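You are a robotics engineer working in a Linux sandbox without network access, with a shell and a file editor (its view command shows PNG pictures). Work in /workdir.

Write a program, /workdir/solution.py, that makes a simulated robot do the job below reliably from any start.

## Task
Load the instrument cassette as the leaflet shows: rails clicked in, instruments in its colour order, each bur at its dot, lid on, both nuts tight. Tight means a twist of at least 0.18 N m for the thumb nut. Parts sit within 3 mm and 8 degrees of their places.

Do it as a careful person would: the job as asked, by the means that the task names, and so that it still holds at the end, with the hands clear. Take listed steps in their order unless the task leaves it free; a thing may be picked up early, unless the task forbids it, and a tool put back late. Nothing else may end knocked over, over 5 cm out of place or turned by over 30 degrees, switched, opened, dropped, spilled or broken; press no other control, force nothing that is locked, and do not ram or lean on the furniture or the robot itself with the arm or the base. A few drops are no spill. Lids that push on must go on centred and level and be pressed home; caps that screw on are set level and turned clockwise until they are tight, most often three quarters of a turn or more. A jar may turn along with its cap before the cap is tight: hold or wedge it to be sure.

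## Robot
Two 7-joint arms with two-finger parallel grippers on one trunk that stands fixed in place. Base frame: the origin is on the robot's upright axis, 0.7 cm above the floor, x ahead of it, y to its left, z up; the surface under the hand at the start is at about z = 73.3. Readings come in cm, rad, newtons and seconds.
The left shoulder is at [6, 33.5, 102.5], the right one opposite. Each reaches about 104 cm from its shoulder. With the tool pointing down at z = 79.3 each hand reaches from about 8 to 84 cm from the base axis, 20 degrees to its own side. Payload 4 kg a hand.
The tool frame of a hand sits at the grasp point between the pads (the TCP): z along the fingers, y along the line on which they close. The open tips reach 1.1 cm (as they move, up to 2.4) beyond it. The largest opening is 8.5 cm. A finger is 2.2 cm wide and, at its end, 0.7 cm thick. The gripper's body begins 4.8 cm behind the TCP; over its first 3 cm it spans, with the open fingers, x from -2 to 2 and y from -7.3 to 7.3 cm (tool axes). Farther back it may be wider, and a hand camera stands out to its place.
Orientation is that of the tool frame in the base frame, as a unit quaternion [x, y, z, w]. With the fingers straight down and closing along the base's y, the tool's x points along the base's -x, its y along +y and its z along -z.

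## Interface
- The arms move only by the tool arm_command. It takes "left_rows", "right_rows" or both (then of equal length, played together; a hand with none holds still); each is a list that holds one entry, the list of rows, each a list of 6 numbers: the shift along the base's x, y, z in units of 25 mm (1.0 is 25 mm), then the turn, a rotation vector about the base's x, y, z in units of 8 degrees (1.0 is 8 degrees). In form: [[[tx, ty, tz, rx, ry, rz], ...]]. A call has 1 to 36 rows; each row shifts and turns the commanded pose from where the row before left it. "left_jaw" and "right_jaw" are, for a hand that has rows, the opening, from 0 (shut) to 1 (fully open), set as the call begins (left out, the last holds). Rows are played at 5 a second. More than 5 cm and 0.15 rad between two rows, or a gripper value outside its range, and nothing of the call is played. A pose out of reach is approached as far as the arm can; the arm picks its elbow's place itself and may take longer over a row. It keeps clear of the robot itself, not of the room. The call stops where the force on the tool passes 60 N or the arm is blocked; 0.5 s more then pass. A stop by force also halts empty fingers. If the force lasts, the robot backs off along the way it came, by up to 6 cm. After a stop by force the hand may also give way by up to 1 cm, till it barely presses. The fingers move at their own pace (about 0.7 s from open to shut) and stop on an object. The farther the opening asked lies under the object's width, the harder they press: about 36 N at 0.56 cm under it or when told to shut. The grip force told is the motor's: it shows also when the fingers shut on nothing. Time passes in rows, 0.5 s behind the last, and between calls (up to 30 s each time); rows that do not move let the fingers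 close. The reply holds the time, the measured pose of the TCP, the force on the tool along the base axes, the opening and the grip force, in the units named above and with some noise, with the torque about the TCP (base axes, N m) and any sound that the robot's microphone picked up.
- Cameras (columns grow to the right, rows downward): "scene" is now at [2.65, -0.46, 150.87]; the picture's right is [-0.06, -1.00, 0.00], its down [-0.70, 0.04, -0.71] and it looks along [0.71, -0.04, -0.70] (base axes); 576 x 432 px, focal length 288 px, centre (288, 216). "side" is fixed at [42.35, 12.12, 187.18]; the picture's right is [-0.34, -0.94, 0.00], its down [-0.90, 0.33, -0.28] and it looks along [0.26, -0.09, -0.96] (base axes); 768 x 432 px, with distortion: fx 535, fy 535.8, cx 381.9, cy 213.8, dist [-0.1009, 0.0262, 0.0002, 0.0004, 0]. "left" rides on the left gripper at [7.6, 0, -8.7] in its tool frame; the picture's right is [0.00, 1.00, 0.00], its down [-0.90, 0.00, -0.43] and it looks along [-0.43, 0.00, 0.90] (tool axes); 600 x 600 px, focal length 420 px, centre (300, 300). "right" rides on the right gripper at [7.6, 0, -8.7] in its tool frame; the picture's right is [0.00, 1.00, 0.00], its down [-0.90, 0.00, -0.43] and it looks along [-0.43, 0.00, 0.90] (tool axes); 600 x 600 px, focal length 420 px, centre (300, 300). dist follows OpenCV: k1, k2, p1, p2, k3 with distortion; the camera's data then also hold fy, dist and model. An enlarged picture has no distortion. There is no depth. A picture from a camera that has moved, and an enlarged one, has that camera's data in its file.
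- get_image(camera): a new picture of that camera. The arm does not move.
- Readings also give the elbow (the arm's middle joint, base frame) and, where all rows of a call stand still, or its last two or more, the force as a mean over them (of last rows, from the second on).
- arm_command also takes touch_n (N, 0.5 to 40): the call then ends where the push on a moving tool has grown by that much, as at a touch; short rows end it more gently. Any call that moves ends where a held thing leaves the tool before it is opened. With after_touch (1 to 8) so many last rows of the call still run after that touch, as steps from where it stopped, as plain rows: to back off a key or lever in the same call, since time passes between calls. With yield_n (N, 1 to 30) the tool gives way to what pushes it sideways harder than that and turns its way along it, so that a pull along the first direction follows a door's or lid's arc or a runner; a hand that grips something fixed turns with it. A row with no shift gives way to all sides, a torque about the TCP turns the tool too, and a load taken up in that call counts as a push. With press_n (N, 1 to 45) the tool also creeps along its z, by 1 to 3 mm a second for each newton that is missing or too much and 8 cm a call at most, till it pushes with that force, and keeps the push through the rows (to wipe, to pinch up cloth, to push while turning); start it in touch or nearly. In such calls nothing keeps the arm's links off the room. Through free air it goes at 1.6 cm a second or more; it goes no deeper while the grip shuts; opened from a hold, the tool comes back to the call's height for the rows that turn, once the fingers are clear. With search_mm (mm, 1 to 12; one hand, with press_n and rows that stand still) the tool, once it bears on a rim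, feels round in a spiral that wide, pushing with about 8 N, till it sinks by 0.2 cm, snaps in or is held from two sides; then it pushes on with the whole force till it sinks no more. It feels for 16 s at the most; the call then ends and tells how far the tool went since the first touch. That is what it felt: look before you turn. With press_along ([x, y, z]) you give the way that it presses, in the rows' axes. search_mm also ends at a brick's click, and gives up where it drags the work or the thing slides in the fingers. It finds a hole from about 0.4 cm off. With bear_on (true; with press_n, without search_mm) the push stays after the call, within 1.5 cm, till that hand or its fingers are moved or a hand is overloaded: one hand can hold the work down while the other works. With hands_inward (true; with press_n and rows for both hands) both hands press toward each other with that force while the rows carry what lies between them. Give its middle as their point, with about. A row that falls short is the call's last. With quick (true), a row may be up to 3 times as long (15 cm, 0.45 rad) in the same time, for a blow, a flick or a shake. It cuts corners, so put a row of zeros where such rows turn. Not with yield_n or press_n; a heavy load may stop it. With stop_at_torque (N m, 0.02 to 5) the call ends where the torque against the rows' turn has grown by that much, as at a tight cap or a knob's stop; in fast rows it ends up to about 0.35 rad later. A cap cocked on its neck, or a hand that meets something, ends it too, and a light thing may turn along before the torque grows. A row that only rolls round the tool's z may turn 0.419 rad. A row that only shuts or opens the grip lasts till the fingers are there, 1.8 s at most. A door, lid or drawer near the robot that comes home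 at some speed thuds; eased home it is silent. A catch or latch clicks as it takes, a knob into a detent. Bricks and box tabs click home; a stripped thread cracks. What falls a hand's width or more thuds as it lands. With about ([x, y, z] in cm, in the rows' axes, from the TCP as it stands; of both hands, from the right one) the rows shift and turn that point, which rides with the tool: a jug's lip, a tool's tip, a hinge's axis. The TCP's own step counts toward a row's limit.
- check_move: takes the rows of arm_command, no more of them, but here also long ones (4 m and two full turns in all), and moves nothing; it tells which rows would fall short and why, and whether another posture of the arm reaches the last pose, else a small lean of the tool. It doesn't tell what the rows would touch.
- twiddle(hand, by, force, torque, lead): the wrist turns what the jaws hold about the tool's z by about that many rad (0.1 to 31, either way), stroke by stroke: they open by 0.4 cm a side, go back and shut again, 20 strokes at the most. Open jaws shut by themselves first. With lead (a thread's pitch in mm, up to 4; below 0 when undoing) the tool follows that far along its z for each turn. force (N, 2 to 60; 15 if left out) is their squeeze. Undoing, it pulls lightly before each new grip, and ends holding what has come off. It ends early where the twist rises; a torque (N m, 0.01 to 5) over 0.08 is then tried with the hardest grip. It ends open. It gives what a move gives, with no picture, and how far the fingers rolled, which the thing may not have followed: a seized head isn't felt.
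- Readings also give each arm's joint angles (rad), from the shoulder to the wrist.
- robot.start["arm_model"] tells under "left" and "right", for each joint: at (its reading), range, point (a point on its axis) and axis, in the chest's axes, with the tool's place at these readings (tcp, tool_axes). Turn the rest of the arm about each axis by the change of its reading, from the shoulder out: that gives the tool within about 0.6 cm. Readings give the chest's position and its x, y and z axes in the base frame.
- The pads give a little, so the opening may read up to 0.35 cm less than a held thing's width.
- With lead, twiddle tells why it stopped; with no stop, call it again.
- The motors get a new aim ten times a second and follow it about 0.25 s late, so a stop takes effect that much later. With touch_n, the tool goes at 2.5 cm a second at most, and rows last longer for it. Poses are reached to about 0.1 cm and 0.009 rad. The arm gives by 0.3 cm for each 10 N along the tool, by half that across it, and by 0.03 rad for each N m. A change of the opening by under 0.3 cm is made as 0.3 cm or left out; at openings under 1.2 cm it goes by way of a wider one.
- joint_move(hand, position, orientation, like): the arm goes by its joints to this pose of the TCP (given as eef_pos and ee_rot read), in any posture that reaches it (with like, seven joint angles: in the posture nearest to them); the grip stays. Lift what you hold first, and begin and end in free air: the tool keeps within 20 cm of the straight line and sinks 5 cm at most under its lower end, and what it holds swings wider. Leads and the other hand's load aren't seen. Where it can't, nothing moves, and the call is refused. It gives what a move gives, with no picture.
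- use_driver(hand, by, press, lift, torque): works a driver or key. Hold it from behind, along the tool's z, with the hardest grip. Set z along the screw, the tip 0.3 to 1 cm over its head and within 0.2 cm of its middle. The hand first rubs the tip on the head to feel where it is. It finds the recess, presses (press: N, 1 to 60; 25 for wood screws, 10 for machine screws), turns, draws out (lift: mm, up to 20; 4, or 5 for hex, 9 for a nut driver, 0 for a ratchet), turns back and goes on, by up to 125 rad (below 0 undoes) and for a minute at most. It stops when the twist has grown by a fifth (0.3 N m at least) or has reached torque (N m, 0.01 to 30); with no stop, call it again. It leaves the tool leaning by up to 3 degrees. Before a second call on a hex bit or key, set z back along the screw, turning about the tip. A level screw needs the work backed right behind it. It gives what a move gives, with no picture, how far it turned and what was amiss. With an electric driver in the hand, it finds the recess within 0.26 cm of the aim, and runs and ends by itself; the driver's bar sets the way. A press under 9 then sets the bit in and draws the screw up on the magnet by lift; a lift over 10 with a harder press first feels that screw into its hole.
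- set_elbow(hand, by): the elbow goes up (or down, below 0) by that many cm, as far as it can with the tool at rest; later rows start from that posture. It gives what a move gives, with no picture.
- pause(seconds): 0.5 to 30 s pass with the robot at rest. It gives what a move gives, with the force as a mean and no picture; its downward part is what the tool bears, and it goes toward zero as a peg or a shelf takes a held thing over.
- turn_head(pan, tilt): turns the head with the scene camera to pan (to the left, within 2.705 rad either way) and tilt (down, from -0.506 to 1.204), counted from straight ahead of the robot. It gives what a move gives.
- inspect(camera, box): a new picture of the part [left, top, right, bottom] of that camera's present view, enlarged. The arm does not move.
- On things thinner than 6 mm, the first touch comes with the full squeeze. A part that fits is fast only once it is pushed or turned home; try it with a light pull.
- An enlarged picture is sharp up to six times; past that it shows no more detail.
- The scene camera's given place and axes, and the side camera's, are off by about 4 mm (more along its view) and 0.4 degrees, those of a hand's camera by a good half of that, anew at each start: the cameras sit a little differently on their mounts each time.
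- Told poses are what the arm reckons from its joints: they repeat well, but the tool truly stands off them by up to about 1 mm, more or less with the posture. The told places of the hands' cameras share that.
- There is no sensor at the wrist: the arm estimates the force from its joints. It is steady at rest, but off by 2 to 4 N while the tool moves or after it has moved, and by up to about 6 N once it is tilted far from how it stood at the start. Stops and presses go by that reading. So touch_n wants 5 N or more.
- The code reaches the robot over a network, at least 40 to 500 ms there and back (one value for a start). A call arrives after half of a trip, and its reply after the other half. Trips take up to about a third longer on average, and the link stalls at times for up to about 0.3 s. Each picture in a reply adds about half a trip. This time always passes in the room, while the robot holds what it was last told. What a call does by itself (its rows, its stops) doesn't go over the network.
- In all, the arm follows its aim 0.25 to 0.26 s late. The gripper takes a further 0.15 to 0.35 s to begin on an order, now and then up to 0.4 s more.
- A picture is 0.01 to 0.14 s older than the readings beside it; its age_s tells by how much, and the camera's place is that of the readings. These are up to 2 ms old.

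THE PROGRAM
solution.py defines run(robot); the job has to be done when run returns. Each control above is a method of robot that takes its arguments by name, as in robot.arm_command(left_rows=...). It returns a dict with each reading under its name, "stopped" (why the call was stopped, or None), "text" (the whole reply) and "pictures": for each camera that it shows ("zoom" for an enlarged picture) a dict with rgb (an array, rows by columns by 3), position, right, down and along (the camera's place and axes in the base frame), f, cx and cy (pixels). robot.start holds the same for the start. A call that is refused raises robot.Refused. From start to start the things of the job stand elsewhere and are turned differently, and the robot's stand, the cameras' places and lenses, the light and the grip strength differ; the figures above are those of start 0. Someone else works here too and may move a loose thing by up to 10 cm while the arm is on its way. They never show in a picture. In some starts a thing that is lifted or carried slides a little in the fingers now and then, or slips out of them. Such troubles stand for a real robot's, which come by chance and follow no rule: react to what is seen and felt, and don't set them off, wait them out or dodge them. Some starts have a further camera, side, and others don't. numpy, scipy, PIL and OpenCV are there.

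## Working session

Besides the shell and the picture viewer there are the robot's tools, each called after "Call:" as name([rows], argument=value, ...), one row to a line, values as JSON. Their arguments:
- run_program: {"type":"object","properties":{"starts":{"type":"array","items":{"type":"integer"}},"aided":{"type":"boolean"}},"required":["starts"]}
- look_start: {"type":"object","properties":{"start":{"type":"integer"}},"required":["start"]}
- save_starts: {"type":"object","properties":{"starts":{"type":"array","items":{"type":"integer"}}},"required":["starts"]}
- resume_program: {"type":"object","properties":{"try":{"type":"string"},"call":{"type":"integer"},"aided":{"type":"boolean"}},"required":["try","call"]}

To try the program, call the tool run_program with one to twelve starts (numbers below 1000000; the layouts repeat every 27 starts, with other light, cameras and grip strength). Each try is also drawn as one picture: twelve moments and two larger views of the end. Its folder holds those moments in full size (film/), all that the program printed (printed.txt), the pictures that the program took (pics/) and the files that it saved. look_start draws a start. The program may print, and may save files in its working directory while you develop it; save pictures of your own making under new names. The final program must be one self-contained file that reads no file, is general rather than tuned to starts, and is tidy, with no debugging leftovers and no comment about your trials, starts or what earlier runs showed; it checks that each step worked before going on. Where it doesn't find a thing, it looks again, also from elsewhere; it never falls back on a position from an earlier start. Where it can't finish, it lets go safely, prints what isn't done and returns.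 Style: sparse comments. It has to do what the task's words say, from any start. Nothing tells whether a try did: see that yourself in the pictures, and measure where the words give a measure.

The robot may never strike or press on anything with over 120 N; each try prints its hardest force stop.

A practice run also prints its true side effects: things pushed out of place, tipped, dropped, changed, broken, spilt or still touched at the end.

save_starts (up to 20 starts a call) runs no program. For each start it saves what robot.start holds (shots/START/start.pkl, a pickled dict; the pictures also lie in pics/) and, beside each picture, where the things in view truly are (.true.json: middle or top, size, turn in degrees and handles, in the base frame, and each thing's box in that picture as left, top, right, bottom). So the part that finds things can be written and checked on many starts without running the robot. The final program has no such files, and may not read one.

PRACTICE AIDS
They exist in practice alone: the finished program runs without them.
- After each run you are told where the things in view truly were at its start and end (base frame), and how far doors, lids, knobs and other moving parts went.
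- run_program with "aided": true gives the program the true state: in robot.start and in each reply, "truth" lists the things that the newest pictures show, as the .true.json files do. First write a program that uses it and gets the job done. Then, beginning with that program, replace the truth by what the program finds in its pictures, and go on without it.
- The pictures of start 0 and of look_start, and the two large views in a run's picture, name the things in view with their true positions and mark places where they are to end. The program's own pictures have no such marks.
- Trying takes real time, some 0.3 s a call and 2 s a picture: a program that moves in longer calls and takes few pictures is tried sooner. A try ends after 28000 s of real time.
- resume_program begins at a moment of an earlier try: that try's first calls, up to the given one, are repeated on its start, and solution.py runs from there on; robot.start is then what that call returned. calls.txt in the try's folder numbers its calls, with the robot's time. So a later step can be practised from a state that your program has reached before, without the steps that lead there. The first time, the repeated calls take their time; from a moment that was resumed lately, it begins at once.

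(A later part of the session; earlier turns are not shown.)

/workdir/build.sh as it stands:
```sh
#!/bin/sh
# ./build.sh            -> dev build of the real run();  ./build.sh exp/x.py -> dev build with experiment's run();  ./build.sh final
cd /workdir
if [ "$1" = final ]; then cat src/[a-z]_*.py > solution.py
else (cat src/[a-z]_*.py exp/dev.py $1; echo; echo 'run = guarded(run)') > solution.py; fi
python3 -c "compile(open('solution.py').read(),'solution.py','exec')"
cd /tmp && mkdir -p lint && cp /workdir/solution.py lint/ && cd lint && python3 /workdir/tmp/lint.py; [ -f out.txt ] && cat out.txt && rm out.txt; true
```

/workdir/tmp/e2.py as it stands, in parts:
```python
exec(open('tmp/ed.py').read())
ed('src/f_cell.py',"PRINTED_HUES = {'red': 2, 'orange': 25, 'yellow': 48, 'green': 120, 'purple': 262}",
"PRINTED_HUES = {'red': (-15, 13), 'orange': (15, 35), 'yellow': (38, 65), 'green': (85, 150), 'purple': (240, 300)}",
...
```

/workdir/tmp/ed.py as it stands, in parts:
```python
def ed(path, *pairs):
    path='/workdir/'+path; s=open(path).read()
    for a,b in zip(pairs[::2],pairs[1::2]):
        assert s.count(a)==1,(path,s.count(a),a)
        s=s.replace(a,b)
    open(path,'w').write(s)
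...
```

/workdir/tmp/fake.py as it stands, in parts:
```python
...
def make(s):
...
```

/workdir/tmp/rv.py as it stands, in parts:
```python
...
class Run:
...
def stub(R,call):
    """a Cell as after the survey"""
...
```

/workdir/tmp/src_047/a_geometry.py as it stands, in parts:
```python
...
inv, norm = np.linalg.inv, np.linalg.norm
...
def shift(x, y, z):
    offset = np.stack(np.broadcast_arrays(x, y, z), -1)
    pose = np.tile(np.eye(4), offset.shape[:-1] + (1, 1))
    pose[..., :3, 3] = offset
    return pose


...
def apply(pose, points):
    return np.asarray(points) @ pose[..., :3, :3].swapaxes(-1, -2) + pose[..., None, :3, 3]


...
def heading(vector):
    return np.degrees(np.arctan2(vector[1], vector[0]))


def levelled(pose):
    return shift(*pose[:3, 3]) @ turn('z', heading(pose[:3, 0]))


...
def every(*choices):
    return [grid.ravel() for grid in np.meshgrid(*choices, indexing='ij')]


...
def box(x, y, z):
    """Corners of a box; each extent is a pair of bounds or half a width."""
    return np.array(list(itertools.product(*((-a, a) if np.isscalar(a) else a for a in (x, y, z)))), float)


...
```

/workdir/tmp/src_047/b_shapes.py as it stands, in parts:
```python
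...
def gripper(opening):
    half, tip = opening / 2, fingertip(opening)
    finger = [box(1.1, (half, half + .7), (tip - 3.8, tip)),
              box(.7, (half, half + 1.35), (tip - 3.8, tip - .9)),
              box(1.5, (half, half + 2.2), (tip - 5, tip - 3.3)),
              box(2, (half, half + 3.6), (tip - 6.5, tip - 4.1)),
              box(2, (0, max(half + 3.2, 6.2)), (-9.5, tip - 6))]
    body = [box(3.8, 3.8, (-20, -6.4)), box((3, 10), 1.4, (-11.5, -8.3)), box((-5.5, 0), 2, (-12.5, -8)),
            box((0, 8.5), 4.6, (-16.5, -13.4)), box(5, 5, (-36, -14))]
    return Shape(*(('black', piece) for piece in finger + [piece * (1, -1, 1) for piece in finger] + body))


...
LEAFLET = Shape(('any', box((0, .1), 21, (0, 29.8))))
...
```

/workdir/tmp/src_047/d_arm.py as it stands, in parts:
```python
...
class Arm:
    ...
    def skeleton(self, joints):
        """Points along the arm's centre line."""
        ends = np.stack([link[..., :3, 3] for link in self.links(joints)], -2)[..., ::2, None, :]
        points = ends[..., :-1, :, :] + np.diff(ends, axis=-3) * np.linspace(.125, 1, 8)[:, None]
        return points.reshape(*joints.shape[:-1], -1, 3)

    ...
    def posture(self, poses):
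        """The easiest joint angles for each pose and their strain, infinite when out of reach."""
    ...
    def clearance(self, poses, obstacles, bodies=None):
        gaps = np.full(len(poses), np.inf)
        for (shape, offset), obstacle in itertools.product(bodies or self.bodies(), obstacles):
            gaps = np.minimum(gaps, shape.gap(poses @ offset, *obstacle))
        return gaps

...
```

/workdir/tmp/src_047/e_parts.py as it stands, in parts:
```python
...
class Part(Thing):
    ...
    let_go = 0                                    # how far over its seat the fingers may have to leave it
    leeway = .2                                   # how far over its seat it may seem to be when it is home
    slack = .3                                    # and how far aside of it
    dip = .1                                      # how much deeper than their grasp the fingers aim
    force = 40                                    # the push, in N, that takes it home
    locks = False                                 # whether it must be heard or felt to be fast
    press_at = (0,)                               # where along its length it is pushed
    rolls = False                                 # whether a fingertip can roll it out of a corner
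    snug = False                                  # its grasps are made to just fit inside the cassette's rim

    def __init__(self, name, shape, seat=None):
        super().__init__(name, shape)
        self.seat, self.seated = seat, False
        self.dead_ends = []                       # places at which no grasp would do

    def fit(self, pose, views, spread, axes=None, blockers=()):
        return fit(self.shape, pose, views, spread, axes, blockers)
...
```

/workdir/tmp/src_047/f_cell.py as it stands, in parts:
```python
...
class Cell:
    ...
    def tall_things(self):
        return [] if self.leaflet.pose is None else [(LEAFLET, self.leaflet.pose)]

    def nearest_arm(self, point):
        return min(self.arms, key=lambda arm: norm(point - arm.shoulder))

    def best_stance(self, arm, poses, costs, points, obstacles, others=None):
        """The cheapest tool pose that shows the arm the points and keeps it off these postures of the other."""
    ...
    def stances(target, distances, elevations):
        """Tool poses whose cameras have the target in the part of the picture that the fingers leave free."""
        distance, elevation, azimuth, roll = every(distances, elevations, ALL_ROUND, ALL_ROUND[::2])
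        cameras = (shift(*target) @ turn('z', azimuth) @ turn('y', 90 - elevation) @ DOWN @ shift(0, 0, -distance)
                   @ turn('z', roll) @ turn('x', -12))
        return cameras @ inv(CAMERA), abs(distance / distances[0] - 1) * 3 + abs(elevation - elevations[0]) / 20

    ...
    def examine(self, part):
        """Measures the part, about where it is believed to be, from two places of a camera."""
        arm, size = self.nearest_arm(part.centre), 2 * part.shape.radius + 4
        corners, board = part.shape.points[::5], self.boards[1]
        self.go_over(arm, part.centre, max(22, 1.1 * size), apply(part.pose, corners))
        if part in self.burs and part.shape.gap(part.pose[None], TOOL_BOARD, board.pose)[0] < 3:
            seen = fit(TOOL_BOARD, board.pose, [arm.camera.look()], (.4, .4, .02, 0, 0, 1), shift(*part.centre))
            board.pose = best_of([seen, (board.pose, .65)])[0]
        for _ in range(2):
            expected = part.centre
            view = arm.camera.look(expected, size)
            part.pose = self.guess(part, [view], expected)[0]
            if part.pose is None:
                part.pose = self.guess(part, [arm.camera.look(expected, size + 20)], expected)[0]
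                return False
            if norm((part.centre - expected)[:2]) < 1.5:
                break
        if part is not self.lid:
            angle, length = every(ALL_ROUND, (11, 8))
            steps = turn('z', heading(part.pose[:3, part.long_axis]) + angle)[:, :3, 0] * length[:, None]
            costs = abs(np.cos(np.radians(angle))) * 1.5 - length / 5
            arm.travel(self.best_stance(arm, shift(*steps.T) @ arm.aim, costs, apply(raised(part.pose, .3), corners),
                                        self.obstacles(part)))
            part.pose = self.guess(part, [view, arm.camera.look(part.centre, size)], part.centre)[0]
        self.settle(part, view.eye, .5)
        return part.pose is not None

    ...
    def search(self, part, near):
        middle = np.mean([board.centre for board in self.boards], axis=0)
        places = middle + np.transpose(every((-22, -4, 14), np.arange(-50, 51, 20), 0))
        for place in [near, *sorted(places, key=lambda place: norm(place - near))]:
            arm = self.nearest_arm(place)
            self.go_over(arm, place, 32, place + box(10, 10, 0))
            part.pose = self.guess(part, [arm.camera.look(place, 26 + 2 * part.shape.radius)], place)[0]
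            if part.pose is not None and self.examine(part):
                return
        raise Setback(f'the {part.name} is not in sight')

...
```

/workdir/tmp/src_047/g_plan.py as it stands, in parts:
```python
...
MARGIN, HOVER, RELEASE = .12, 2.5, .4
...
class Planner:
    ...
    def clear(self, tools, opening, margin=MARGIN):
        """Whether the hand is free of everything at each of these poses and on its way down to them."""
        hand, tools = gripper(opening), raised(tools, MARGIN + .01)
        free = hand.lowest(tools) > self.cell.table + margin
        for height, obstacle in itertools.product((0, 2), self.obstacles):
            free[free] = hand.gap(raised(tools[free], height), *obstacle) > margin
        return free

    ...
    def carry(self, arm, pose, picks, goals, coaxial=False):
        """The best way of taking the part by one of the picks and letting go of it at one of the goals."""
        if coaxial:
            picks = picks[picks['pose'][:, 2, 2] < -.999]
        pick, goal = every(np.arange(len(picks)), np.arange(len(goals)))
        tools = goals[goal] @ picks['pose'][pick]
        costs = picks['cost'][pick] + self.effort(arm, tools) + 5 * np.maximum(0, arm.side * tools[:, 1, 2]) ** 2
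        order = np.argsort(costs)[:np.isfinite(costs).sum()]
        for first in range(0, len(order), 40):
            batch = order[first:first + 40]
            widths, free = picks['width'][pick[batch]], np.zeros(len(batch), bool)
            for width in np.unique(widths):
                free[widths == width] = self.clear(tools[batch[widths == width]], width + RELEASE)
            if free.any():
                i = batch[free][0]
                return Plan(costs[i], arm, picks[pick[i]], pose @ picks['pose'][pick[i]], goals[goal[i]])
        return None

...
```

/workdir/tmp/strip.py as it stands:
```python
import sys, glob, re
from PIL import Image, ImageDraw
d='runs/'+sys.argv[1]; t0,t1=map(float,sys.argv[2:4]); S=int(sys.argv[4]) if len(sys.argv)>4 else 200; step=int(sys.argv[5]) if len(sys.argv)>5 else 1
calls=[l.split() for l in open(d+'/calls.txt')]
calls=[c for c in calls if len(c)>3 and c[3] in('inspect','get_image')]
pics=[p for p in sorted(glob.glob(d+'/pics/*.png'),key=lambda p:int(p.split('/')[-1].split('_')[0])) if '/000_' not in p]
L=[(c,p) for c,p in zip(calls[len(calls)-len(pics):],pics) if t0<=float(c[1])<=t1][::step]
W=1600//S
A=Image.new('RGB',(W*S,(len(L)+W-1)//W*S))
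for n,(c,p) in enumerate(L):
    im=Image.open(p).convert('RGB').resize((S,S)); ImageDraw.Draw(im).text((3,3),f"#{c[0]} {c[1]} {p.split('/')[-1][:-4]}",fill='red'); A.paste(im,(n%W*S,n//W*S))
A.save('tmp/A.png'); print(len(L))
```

```bash
cd /workdir && cat > tmp/e1.py <<'EOF'
exec(open('tmp/ed.py').read())
ed('src/b_shapes.py', """              box(.7, (half, half + 1.35), (tip - 3.8, tip - .9)),
""", """              box(.7, (half, half + 1.1), (tip - 3.8, tip - .55)),
              box(.7, (half, half + 1.35), (tip - 3.8, tip - 1.05)),
""")
ed('src/f_cell.py', "(.4, .4, .02, 0, 0, 1), shift(*part.centre))", "(.4, .4, 0, 0, 0, 1), shift(*part.centre))")
ed('src/g_plan.py', """                free[widths == width] = self.clear(tools[batch[widths == width]], width + RELEASE)
""", """                free[widths == width] = self.clear(tools[batch[widths == width]], width + RELEASE,
                                                   -.07 if self.part.snug else MARGIN)
""")
ed('src/e_parts.py', "its grasps are made to just fit inside the cassette's rim", "its grasps are made to just fit between rim and neighbours")
EOF
python3 tmp/e1.py && ./build.sh final && (python3 tmp/f2.py > tmp/f2.txt 2>&1 &) ; python3 tmp/strip.py 047_start201 740 1420 130; timeout 500 python3 tmp/fake.py | cut -c1-130; sleep 60; cat tmp/f2.txt
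```

```text
lint ok
178
0 l0.0  l0.0  r0.5  r0.0  r0.2  r0.0  r0.0  r0.1  S6    r1.8  r1.6  r0.2  r0.2  r1.9  l0.7  l0.0  S2    8
1 l0.0  l0.0  r1.1  r0.1  r0.4  r0.1  r0.2  r0.2  XX    r1.0  S5    r0.7  r0.4  r0.3  l0.0  l0.0  l0.0  4
2 r5.6  l0.0  r0.0  r0.0  r0.0  r0.0  r0.0  r0.0  S9    S6    r4.3  S6    r0.0  S4    l0.0  l0.0  l0.1  10
3 l0.4  S6    r0.0  r0.0  r0.0  r0.0  r0.0  r0.0  S5    S4    r1.6  S11   S5    S6    l0.0  l0.0  l0.3  13
4 l2.3  l0.0  r0.0  r0.0  r0.0  r0.5  r0.0  r0.0  S6    S4    r3.0  r2.0  r0.0  r0.0  l0.0  l0.0  S2    9
5 r5.5  l0.0  r0.0  r0.0  r0.0  r0.5  r0.0  r0.0  S5    r0.2  S9    r2.0  r2.0  S6    l0.0  l0.0  l0.2  7
6 l2.4  l0.0  l3.6  r0.3  l0.4  r0.3  l0.4  l0.5  S6    S4    S6    S6    S7    r1.1  l0.0  l0.0  l0.0  12
7 l2.5  l2.0  r0.2  r0.1  r0.2  r0.1  r0.1  r0.2  r0.8  r1.8  r0.3  r3.7  l3.5  r0.2  l0.7  l0.0  l0.0  2
8 l3.4  l0.0  r0.0  r0.0  r0.0  r0.0  r0.0  r0.0  XX    S4    r0.0  S6    S4    r0.0  l0.1  l0.0  r0.3  8
9 r4.3  l0.0  r0.0  r0.0  r0.0  r0.3  r0.0  r0.0  XX    S6    r1.7  r0.0  r1.9  r2.2  l0.0  l0.0  r0.4  5
10 l3.5  l0.0  r1.3  r0.1  r0.8  r0.2  r0.2  r0.4  r0.9  S6    r1.8  r0.7  r2.0  r2.0  l0.2  l0.0  S2    8
11 S6    l0.0  r0.3  r0.0  r0.1  r0.0  r0.1  r0.1  S7    r1.9  S4    r0.2  r0.2  r1.8  l0.0  l0.0  l0.0  6
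12 r4.0  l0.0  r0.0  r0.0  r0.0  r0.0  r0.0  r0.0  XX    r2.1  XX    r0.0  S6    S4    l0.0  l0.0  r0.5  6
13 r4.6  l0.0  r0.0  r0.1  r0.0  r0.2  r0.0  r0.0  S7    S6    r4.1  r4.8  XX    S7    l0.0  l0.0  l0.1  7
14 S6    l0.0  r0.0  r0.0  r0.0  r0.0  r0.0  r0.0  r0.2  S8    r1.7  S7    S6    S6    l0.7  l0.0  r1.0  9
15 l0.0  l0.0  r0.2  r0.0  r0.2  r0.0  r0.0  r0.0  r4.4  r2.6  r0.2  r0.2  S4    S6    l0.1  l0.0  l0.1  6
16 S6    S6    r0.1  r0.1  r0.1  r0.1  r0.1  r0.1  S5    r3.3  S6    r0.2  S6    r1.8  l0.0  l0.0  l0.0  8
17 l3.3  l0.0  r0.1  r0.1  r0.1  r0.1  r0.1  r0.1  r4.2  S6    r1.7  S4    XX    S6    l0.0  l0.0  l0.0  8
18 S6    l0.0  r0.5  r0.3  l0.3  r0.3  l0.3  r0.3  S6    r3.1  r0.5  S6    r2.0  S5    l0.0  l0.0  l0.0  9
19 r5.3  l0.0  r0.0  r0.0  r0.0  r0.0  r0.0  r0.0  XX    r1.7  r4.9  S6    r5.6  S4    l0.2  l0.0  S2    9
20 S6    S6    r0.1  r0.1  r0.1  r0.1  r0.1  r0.1  r0.4  S5    r1.9  XX    S5    r0.0  l0.0  l0.0  l0.1  7
21 r4.6  l0.0  r0.0  r0.0  r0.0  r0.0  r0.0  r0.0  r0.0  S6    r2.0  S4    r1.9  S7    l0.0  l0.0  l0.6  8
22 r6.3  S6    r0.1  r0.1  r0.1  r0.1  r0.1  r0.1  r0.4  S6    r2.7  XX    S7    S6    l0.0  l0.0  l0.0  9
23 l2.1  S6    r0.0  r0.0  r0.0  r0.0  r0.0  r0.0  r0.2  r0.2  r0.2  S6    r2.0  r1.9  l0.0  l0.0  l0.5  5
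24 l2.6  l0.0  r0.9  r0.2  r0.5  r0.2  r0.4  r0.4  r1.1  r2.0  XX    S7    S7    S4    l0.0  l0.0  l0.0  8
25 S8    l0.0  r0.7  r0.0  r0.2  r0.0  r0.0  r0.0  r0.2  r4.5  S6    r3.2  XX    r0.2  l0.0  l0.0  S2    7
26 S6    l2.2  r0.0  r0.0  r0.0  r0.0  r0.0  r0.0  S8    XX    r1.8  r0.0  r0.0  S5    l0.0  l0.0  l0.7  7
0 .      .      .      p.     p.     .      .      s.     7
1 .      .      rrs.   .      s.     .      .      .      13
2 .      .      rp.    s.     .      r.     .      s.     16
3 .      p.     p.     .      .      s.     .      .      6
4 .      .      p.     p.     .      p.     .      .      8
5 .      .      s.     .      p.     .      .      r.     8
6 .      .      .      p.     s.     s.     p.     .      11
7 .      .      .      p.     .      s.     s.     .      7
8 .      .      e.     p.     .      rrrrrr rp.    .      19
9 .      .      p.     p.     .      .      .      .      6
10 .      .      .      s.     .      .      p.     .      5
11 p.     .      .      .      p.     .      .      s.     5
12 .      .      s.     p.     .      .      p.     .      7
13 .      .      .      e.     p.     r.     e.     .      10
14 p.     .      .      p.     s.     p.     .      .      8
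15 .      .      s.     p.     .      .      .      re.    9
16 p.     p.     p.     .      s.     .      .      .      6
17 .      .      s.     .      p.     s.     rp.    s.     16
18 p.     .      .      p.     .      p.     p.     .      9
19 .      .      rrs.   s.     r.     p.     .      p.     20
20 p.     p.     .      e.     s.     rs.    s.     .      14
21 .      .      .      s.     .      .      .      p.     6
22 p.     p.     .      s.     s.     s.     s.     .      13
23 .      p.     .      .      .      s.     p.     p.     9
24 .      .      .      p.     rs.    s.     s.     p.     14
25 p.     .      .      p.     .      rs.    e.     .      11
26 p.     .      s.     s.     .      .      .      .      6
```

View /workdir/tmp/A.png

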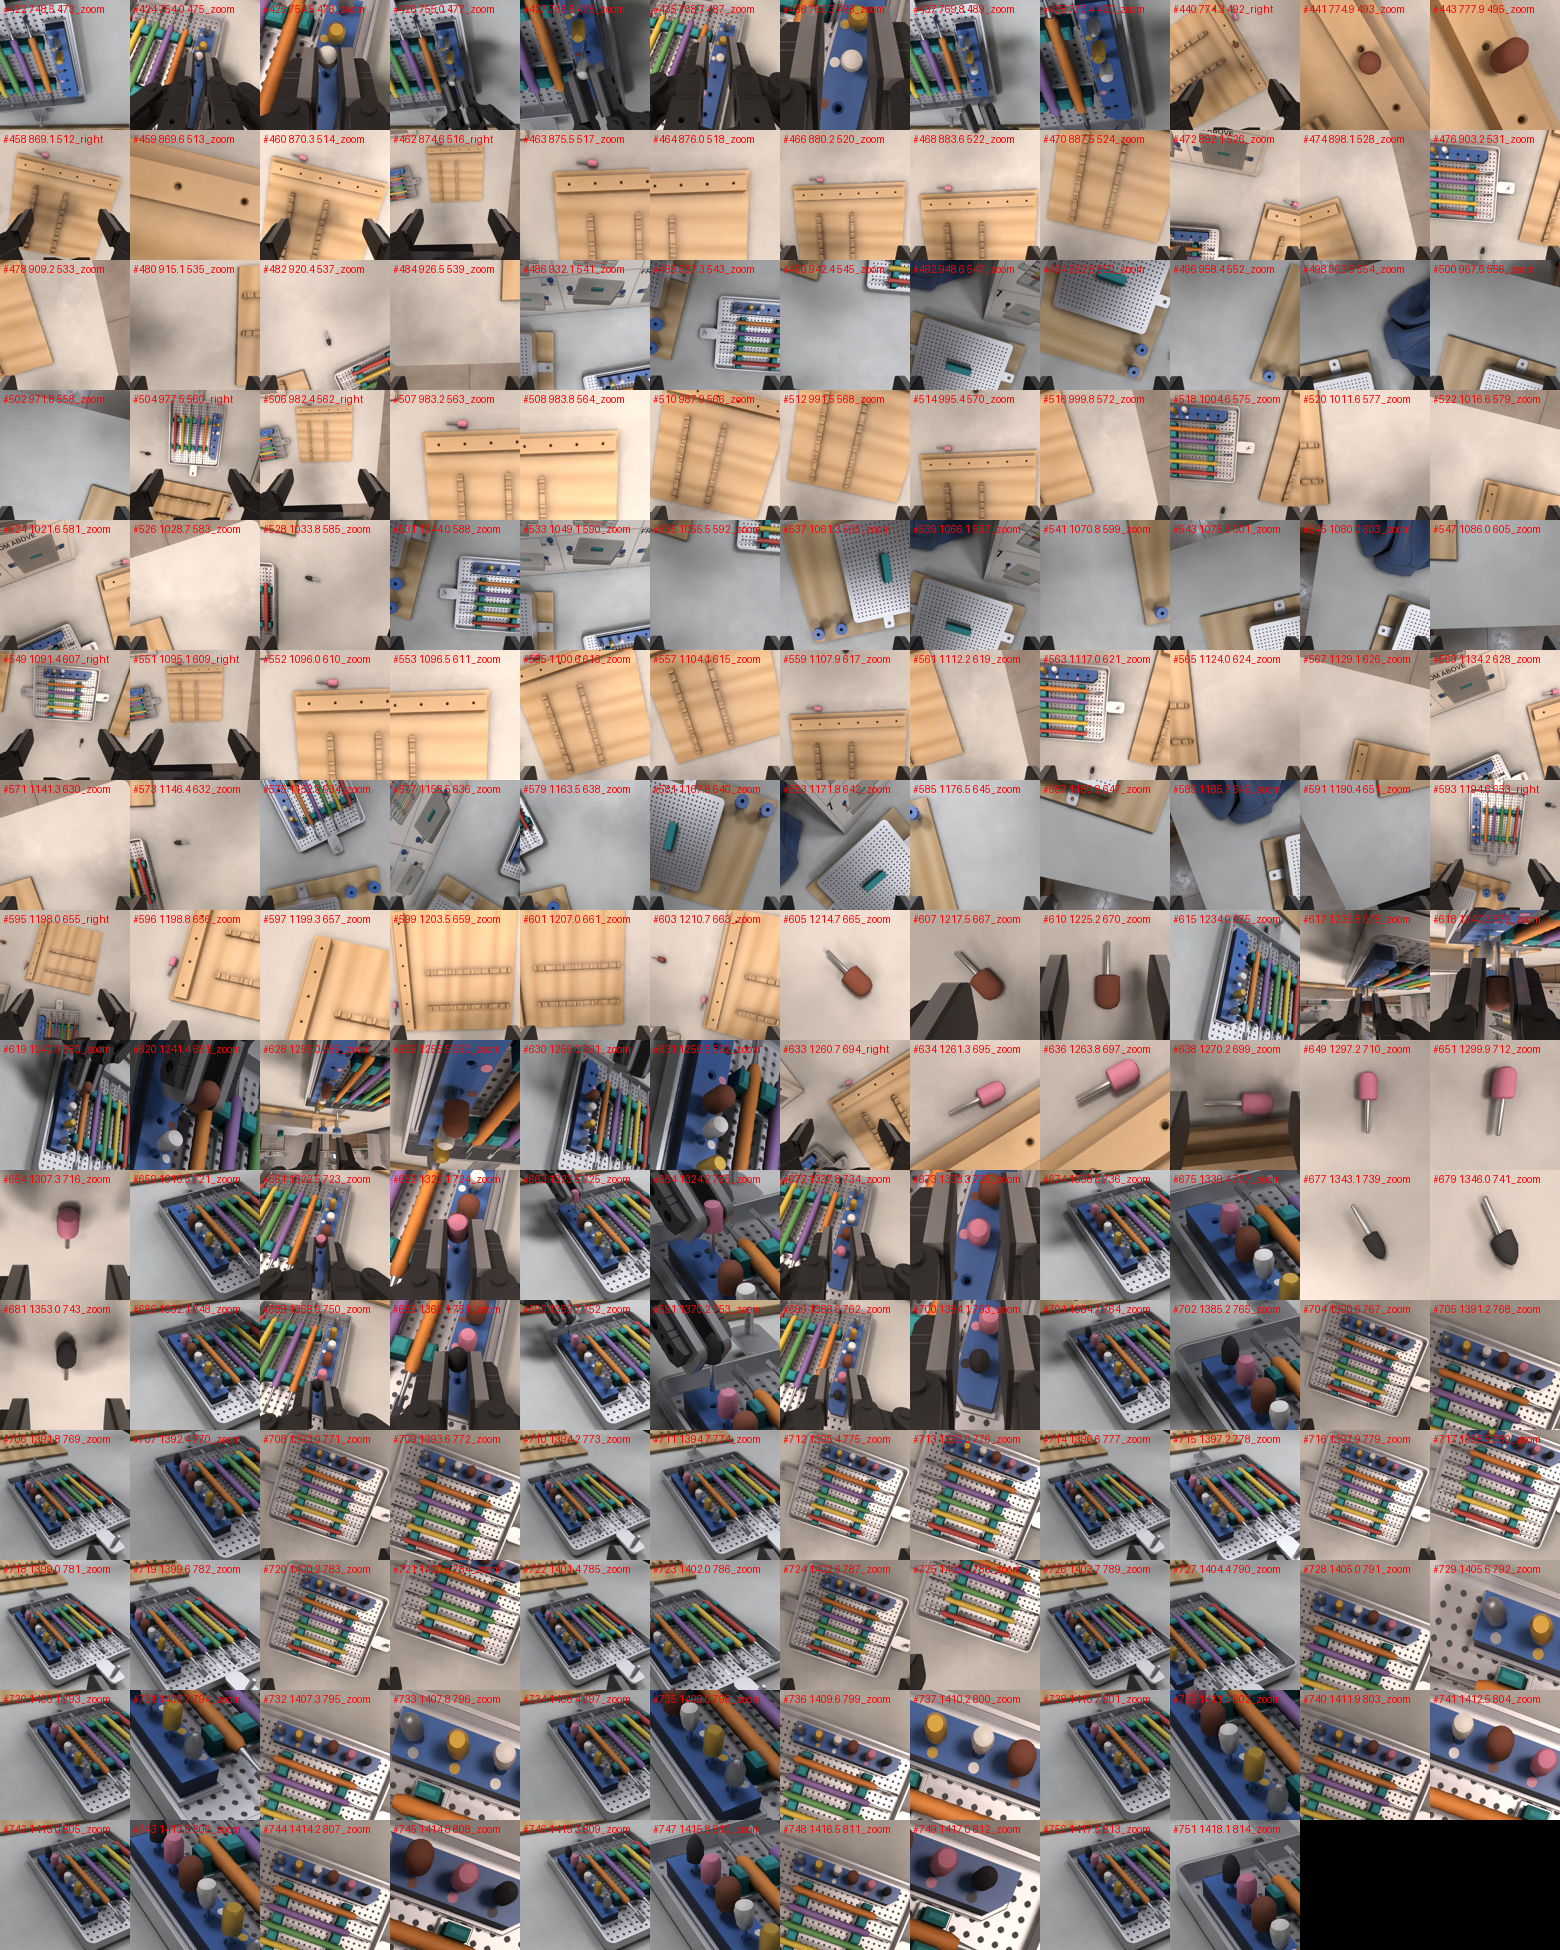

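```bash
cd /workdir && cat > tmp/e1.py <<'EOF'
exec(open('tmp/ed.py').read())
ed('src/f_cell.py', "every((-22, -4, 14), np.arange(-50, 51, 20), 0)", "every((-22, -4, 14, 30), np.arange(-50, 51, 20), 0)")
EOF
python3 tmp/e1.py && ./build.sh final && cat > tmp/f5.py <<'EOF'
__name__='x'
exec(open('/workdir/tmp/fake.py').read())
for s in range(27):
    c=make(s); out=[]
    middle=np.mean([b.centre for b in c.boards],axis=0)
    for place in middle+np.transpose(every(30,np.arange(-50,51,20),0)):
        arm=c.nearest_arm(place); poses,costs=c.stances(place,(32,38.4),(90,80,70,60,50))
        try:
            P=c.best_stance(arm,poses,costs,place+box(10,10,0),c.tall_things())
            q=arm.posture(P[None])[0]; sk=apply(inv(c.leaflet.pose),arm.skeleton(q)[0])
            d=norm(np.maximum(abs(sk-LEAFLET.centres[0])-LEAFLET.halves[0],0),axis=1).min()
            out.append(f'{arm.clearance(P[None],c.tall_things())[0]:.0f}/{d:.0f}')
        except Setback: out.append('XX')
    print(s,*out,end=' | ')
EOF
python3 tmp/f5.py; echo; f=runs/048_start209/out.txt; a=$(grep -n '> insert right nut' $f | head -1 | cut -d: -f1); sed -n "${a},+75p" $f | grep -v 'views_of\|measure_grip' | cut -c1-200 | head -48
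```

```text
lint ok
0 8/30 9/13 9/11 5/8 12/15 7/29 | 1 14/35 12/19 8/9 3/7 9/11 9/29 | 2 13/34 11/17 5/7 4/6 9/14 5/25 | 3 16/38 12/19 6/8 4/8 11/12 16/25 | 4 13/35 11/16 8/8 4/7 11/14 8/29 | 5 15/36 15/18 8/10 3/7 13/15 9/30 | 6 20/39 15/20 9/11 5/9 10/12 8/28 | 7 11/33 11/18 7/8 3/6 9/11 6/28 | 8 18/25 4/10 5/8 6/7 7/11 10/29 | 9 9/30 5/11 4/5 4/7 6/11 9/28 | 10 19/39 20/23 9/12 8/12 12/15 17/27 | 11 15/36 17/19 8/10 4/7 10/12 9/29 | 12 12/33 12/16 7/8 3/6 10/12 8/28 | 13 14/35 16/18 5/6 4/7 12/16 8/29 | 14 18/24 7/12 6/9 3/5 15/19 11/31 | 15 9/32 9/14 10/12 7/11 12/14 8/28 | 16 12/33 9/16 5/6 4/7 12/16 8/29 | 17 16/38 18/21 7/8 3/7 9/11 5/26 | 18 13/33 14/17 5/7 4/4 5/10 6/28 | 19 8/30 11/14 5/7 10/11 13/16 12/32 | 20 13/33 11/15 6/6 6/6 9/14 11/32 | 21 12/34 13/17 8/9 4/6 12/14 8/29 | 22 16/36 16/20 4/4 3/3 11/14 19/27 | 23 9/30 9/15 3/4 5/7 16/18 15/35 | 24 22/41 19/21 9/10 6/10 13/14 16/26 | 25 17/38 18/22 8/10 7/11 13/15 9/29 | 26 5/27 4/9 6/6 4/3 10/15 9/30 | 
  > insert right nut
     grid971 V282 <57.33 6.20 74.97 |-0.1 -0.1 -0.5> d<0.18 -0.10 0.00 |-0.1 -0.1 -0.0>
     #697 1165s l rows=19 [57.05 -5.79 83.16] F [-0.4  1.5  0.7] w 2.53 36.9 rel 0.01 0.02 2.61 |-0.1 0.0 -150.3
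       grid972 V283 <57.16 6.32 74.93 |-0.1 0.1 -0.5> d<0.01 0.02 -0.04 |-0.1 0.1 -0.0>
       grid973 V285 <57.32 6.18 74.98 |-0.1 -0.1 -0.6> d<0.17 -0.14 0.05 |-0.1 -0.1 -0.0>
        ~fit974 blue [V284,V286] [<56.95 -5.88 77.78 |0.2 -0.7 -150.3>,0.87]
     #702 1167s l rows=3 [57.05 -5.73 82.74] F [-0.9  0.7 -1.4] w 2.53 36.6 rel -0.06 0.00 2.13 |0.0 -0.2 -150.2
     #703 1168s l rows=3 [57.07 -5.77 82.44] F [ 0.  -0.1 -0.1] w 2.53 36.9 rel -0.04 -0.04 1.83 |0.0 -0.2 -150.2
     #704 1171s l rows=8 [57.16 -5.8  82.15] F [-1.9  2.4  6.7] w 2.53 36.7 rel 0.06 -0.06 1.54 |0.1 -0.1 -149.6
     #705 1174s l rows=11 [57.16 -5.81 82.15] F [-1.8  0.6  7.1] w 2.53 36.4 rel 0.08 -0.06 1.54 |0.0 0.2 -149.6
     #706 1178s l rows=20 [57.22 -5.9  82.15] F [-0.8 -0.5  6. ] w 2.53 36.1 rel 0.16 -0.18 1.54 |0.4 0.2 -149.6
     #707 1180s l rows=5 [57.11 -5.71 83.25] F [ 0.5  0.8 -1. ] w 2.53 36.7 rel 0.03 0.04 2.64 |0.0 0.2 -149.6
       grid975 V287 <57.15 6.32 74.92 |-0.1 0.1 -0.5> d<-0.01 0.00 -0.01 |-0.1 0.1 0.0>
       grid976 V289 <57.32 6.18 74.97 |-0.1 -0.1 -0.5> d<0.18 -0.14 0.06 |-0.1 -0.1 -0.0>
        ~fit977 blue [V288,V290] [<57.05 -5.74 77.83 |0.0 -0.3 -149.2>,0.87]
     #712 1182s l rows=3 [57.09 -5.72 82.83] F [ 1.5 -0.1  0.3] w 2.53 36.9 rel 0.04 0.04 2.20 |0.2 0.2 -149.8
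     #713 1183s l rows=3 [57.08 -5.83 82.48] F [ 2.2  0.3 -0.6] w 2.53 37.3 rel 0.00 -0.07 1.85 |0.1 -0.1 -150.2
     #714 1185s l rows=8 [57.1  -5.8  82.16] F [-0.3  1.7  5.6] w 2.53 37.3 rel 0.01 -0.05 1.53 |0.1 -0.2 -150.2
     #715 1188s l rows=11 [57.19 -5.84 82.17] F [1.4 0.4 7.2] w 2.53 37.0 rel 0.12 -0.09 1.54 |0.2 -0.0 -150.2
     #716 1193s l rows=20 [57.18 -5.91 82.17] F [ 1.  -0.2  5.8] w 2.53 37.0 rel 0.12 -0.17 1.54 |0.3 -0.1 -150.2
     #717 1194s l rows=5 [57.15 -5.77 83.27] F [-0.2  0.  -1.5] w 2.53 36.8 rel 0.07 0.01 2.64 |-0.1 -0.1 -150.1
       grid978 V291 <57.16 6.32 74.95 |-0.1 0.1 -0.5> d<0.02 0.00 0.04 |-0.1 0.1 0.0>
       grid979 V293 <57.32 6.18 74.97 |-0.1 -0.1 -0.5> d<0.17 -0.14 0.02 |-0.1 -0.1 -0.0>
        ~fit980 blue [V292,V294] [<57.08 -5.77 77.88 |-0.2 0.0 -150.6>,0.87]
     #722 1197s l rows=3 [57.11 -5.77 82.85] F [-0.2 -1.9  0.1] w 2.53 36.5 rel -0.02 -0.01 2.20 |-0.1 -0.1 -150.1
     #723 1198s l rows=3 [57.12 -5.79 82.48] F [-1.2 -0.8  0.6] w 2.53 36.6 rel 0.00 -0.01 1.83 |-0.2 0.0 -150.1
     #724 1200s l rows=8 [57.15 -5.79 82.17] F [-2.2  0.1  6.1] w 2.53 37.2 rel 0.02 -0.02 1.52 |-0.2 -0.1 -150.1
     #725 1203s l rows=11 [57.17 -5.81 82.17] F [ 0.5 -0.1  6.7] w 2.53 36.4 rel 0.09 -0.07 1.52 |0.3 0.2 -149.8
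     #726 1208s l rows=20 [57.2  -5.91 82.17] F [ 1.1 -1.1  6.6] w 2.53 36.1 rel 0.13 -0.19 1.52 |0.6 0.2 -149.8
     #727 1209s l rows=5 [57.07 -5.72 83.19] F [-0.3 -0.7 -1.4] w 2.53 36.6 rel -0.02 0.04 2.54 |0.1 0.2 -149.8
   !! Setback the right nut does not go into its seat
  !! Setback the right nut does not go into its seat
 > free_hands
  > offset right nut
  < offset [0.05,2.55,0.19] 0.0s
  > set_aside left
   > put_down left
      #728 1212s l rows=13 [42.61  6.31 80.22] F [1.5 0.1 0.5] w 2.53 37.1 
      #729 1214s l rows=7 touch_n=8 [42.68  6.27 78.58] F [-0.1  0.   3.1] w 2.53 36.4 
      #730 1216s l rows=3 jaw=0.34 [42.68  6.29 78.51] F [ 0.2 -0.8 -0.2] w 2.92 0.1 
      #731 1218s l rows=6 [42.62  6.32 80.52] F [1.8 0.5 0.6] w 2.92 0.0 
      #732 1219s l rows=5 [42.63  6.36 83.74] F [ 0.7  0.1 -0.7] w 2.92 0.0 
   #733 1222s l rows=8 jaw=1.00 [51.79  6.28 93.  ] F [ 0.3 -1.   0.7] w 8.51 0.0 
   grid981 V295 <57.18 6.32 77.84 |-0.1 0.0 -0.5> d<0.02 -0.00 4.58 |-0.1 0.0 0.0>
   grid982 V295 <57.18 6.32 73.24 |-0.1 0.0 -0.5> d<0.02 -0.01 -0.01 |-0.1 0.0 0.0>
 > load right nut
  > examine right nut
     #735 1224s l rows=7 jaw=1.00 [37.29  6.34 86.91] F [0.3 0.6 0.5] w 8.51 0.1 
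```

```bash
cd /workdir && cat > tmp/e1.py <<'EOF'
exec(open('tmp/ed.py').read())
ed('src/f_cell.py', """np.arange(-50, 51, 20), 0))
""", """np.arange(-50, 51, 20), 0))
        x, y, _ = apply(inv(levelled(self.leaflet.pose)), places).T
        places = places[(x < -3) | (abs(y) > 26)]
""")
ed('tmp/f5.py', """    for place in middle+np.transpose(every(30,np.arange(-50,51,20),0)):
""", """    for place in middle+np.transpose(every((14,30),np.arange(-30,31,20),0)):
        x,y,_=apply(inv(levelled(c.leaflet.pose)),[place])[0]
        if not (x<-3 or abs(y)>26): out.append(f'({x:.0f},{y:.0f})'); continue
""", "end=' | '", "")
EOF
python3 tmp/e1.py && ./build.sh final && python3 tmp/f5.py; python3 - <<'EOF'
exec(open('/workdir/tmp/rv.py').read())
for d in sorted(glob.glob('/workdir/runs/04[58]_start*')):
    R=Run(d.split('/')[-1]); c=stub(R,40)
    L=max([f for f in R.F if 'shape' in f and f['spread']==(4,5,.1,0,1.5,6)][-6:],key=lambda f:f['out'][1])['out'][0]
    m=np.mean([b.centre for b in c.boards],axis=0)
    print((L[:2,3]-m[:2]).round(0),round(heading(L[:3,0])),end='; ')
EOF
```

```text
lint ok
0 17/22 22/24 15/20 7/26 9/13 (11,-12) (11,8) 12/15
1 22/26 16/20 14/19 18/21 12/19 (10,-15) (10,5) (10,25)
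2 16/23 (-1,-14) (-1,6) (-1,26) 11/17 (15,-14) (15,6) (15,26)
3 20/25 12/17 12/17 14/19 12/19 (12,-16) (12,4) (12,24)
4 21/24 17/21 14/19 19/22 11/16 (10,-12) (10,8) 11/14
5 22/25 16/20 16/20 20/22 15/18 (10,-13) (10,7) 13/15
6 20/26 13/18 13/18 17/21 15/20 (10,-15) (10,5) (10,25)
7 7/26 (-2,-14) (-2,6) 20/23 11/18 (14,-14) (14,6) 9/11
8 8/15 (-1,-13) (-1,7) 17/20 4/10 (15,-13) (15,7) 7/11
9 9/16 (-1,-14) (-1,6) 17/19 5/11 (15,-14) (15,6) 6/11
10 24/27 17/22 17/22 21/23 20/23 (8,-15) (8,5) (8,25)
11 19/23 (-3,-14) (-3,6) (-3,26) 17/19 (13,-14) (13,6) (13,26)
12 21/24 16/21 13/18 6/23 12/16 (11,-13) (11,7) 10/12
13 19/23 (-3,-13) (-3,7) 6/24 16/18 (13,-13) (13,7) 12/16
14 16/21 (-3,-12) (-3,8) 21/23 7/12 (13,-12) (13,8) 15/19
15 18/25 20/21 17/21 18/21 9/14 (10,-16) (10,4) (10,24)
16 19/23 (-3,-13) (-3,7) 6/24 9/16 (13,-13) (13,7) 12/16
17 19/24 (-2,-16) (-2,4) (-2,24) 18/21 (14,-16) (14,4) (14,24)
18 16/20 (-1,-11) (-1,9) 17/19 14/17 (15,-11) (15,9) 5/10
19 19/21 (-3,-10) (-3,10) 18/21 11/14 (13,-10) (13,10) 13/16
20 17/21 10/15 10/15 15/22 11/15 (12,-10) (12,10) 9/14
21 20/25 13/18 15/19 15/22 13/17 (9,-13) (9,7) 12/14
22 13/21 (-1,-12) (-1,8) 19/21 16/20 (15,-12) (15,8) 11/14
23 20/22 14/18 12/16 19/22 9/15 (13,-8) (13,12) 16/18
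24 6/27 15/19 15/20 19/22 19/21 (10,-15) (10,5) (10,25)
25 22/26 16/21 15/19 19/22 18/22 (10,-15) (10,5) (10,25)
26 15/20 (-2,-12) (-2,8) 18/22 4/9 (14,-12) (14,8) 10/15
[20. -4.] -5; [18.  7.] 5; [19.  3.] 5; [19.  2.] 3; [19.  2.] 2; [18.  7.] -2; [20. -1.] -6; [19.  1.] 4; [16.  1.] -3; [18.  5.] 6; [19. -4.] -4; [18.  3.] -3; [20.  7.] 5; [19.  2.] 2; [19.  4.] 4; [19.  2.] 3; [18.  6.] 5; 
```

```bash
cd /workdir && sed -i 's/places = places\[(x < -3) | (abs(y) > 26)\]/places = places[(x < 3) | (abs(y) > 22)]/' src/f_cell.py && sed -i 's/x<-3 or abs(y)>26/x<3 or abs(y)>22/' tmp/f5.py && ./build.sh final && python3 tmp/f5.py | tr ' ' '\n' | grep / | cut -d/ -f2 | sort -n | head -5 | xargs; grep -n -A12 'def search' src/f_cell.py; awk 'length > 125' solution.py
./build.sh
```

```text
lint ok
9 10 10 11 11
325:    def search(self, part, near):
326-        middle = np.mean([board.centre for board in self.boards], axis=0)
327-        places = middle + np.transpose(every((-22, -4, 14, 30), np.arange(-50, 51, 20), 0))
328-        x, y, _ = apply(inv(levelled(self.leaflet.pose)), places).T
329-        places = places[(x < 3) | (abs(y) > 22)]
330-        for place in [near, *sorted(places, key=lambda place: norm(place - near))]:
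331-            arm = self.nearest_arm(place)
332-            self.go_over(arm, place, 32, place + box(10, 10, 0))
333-            part.pose = self.guess(part, [arm.camera.look(place, 26 + 2 * part.shape.radius)], place)[0]
334-            if part.pose is not None and self.examine(part):
335-                return
336-        raise Setback(f'the {part.name} is not in sight')
337-
        top = shift(*apply(part.pose, part.shape.centres)[0] + radius * UP) @ turn('z', heading(part.pose[:3, part.long_axis]))
lint ok
```

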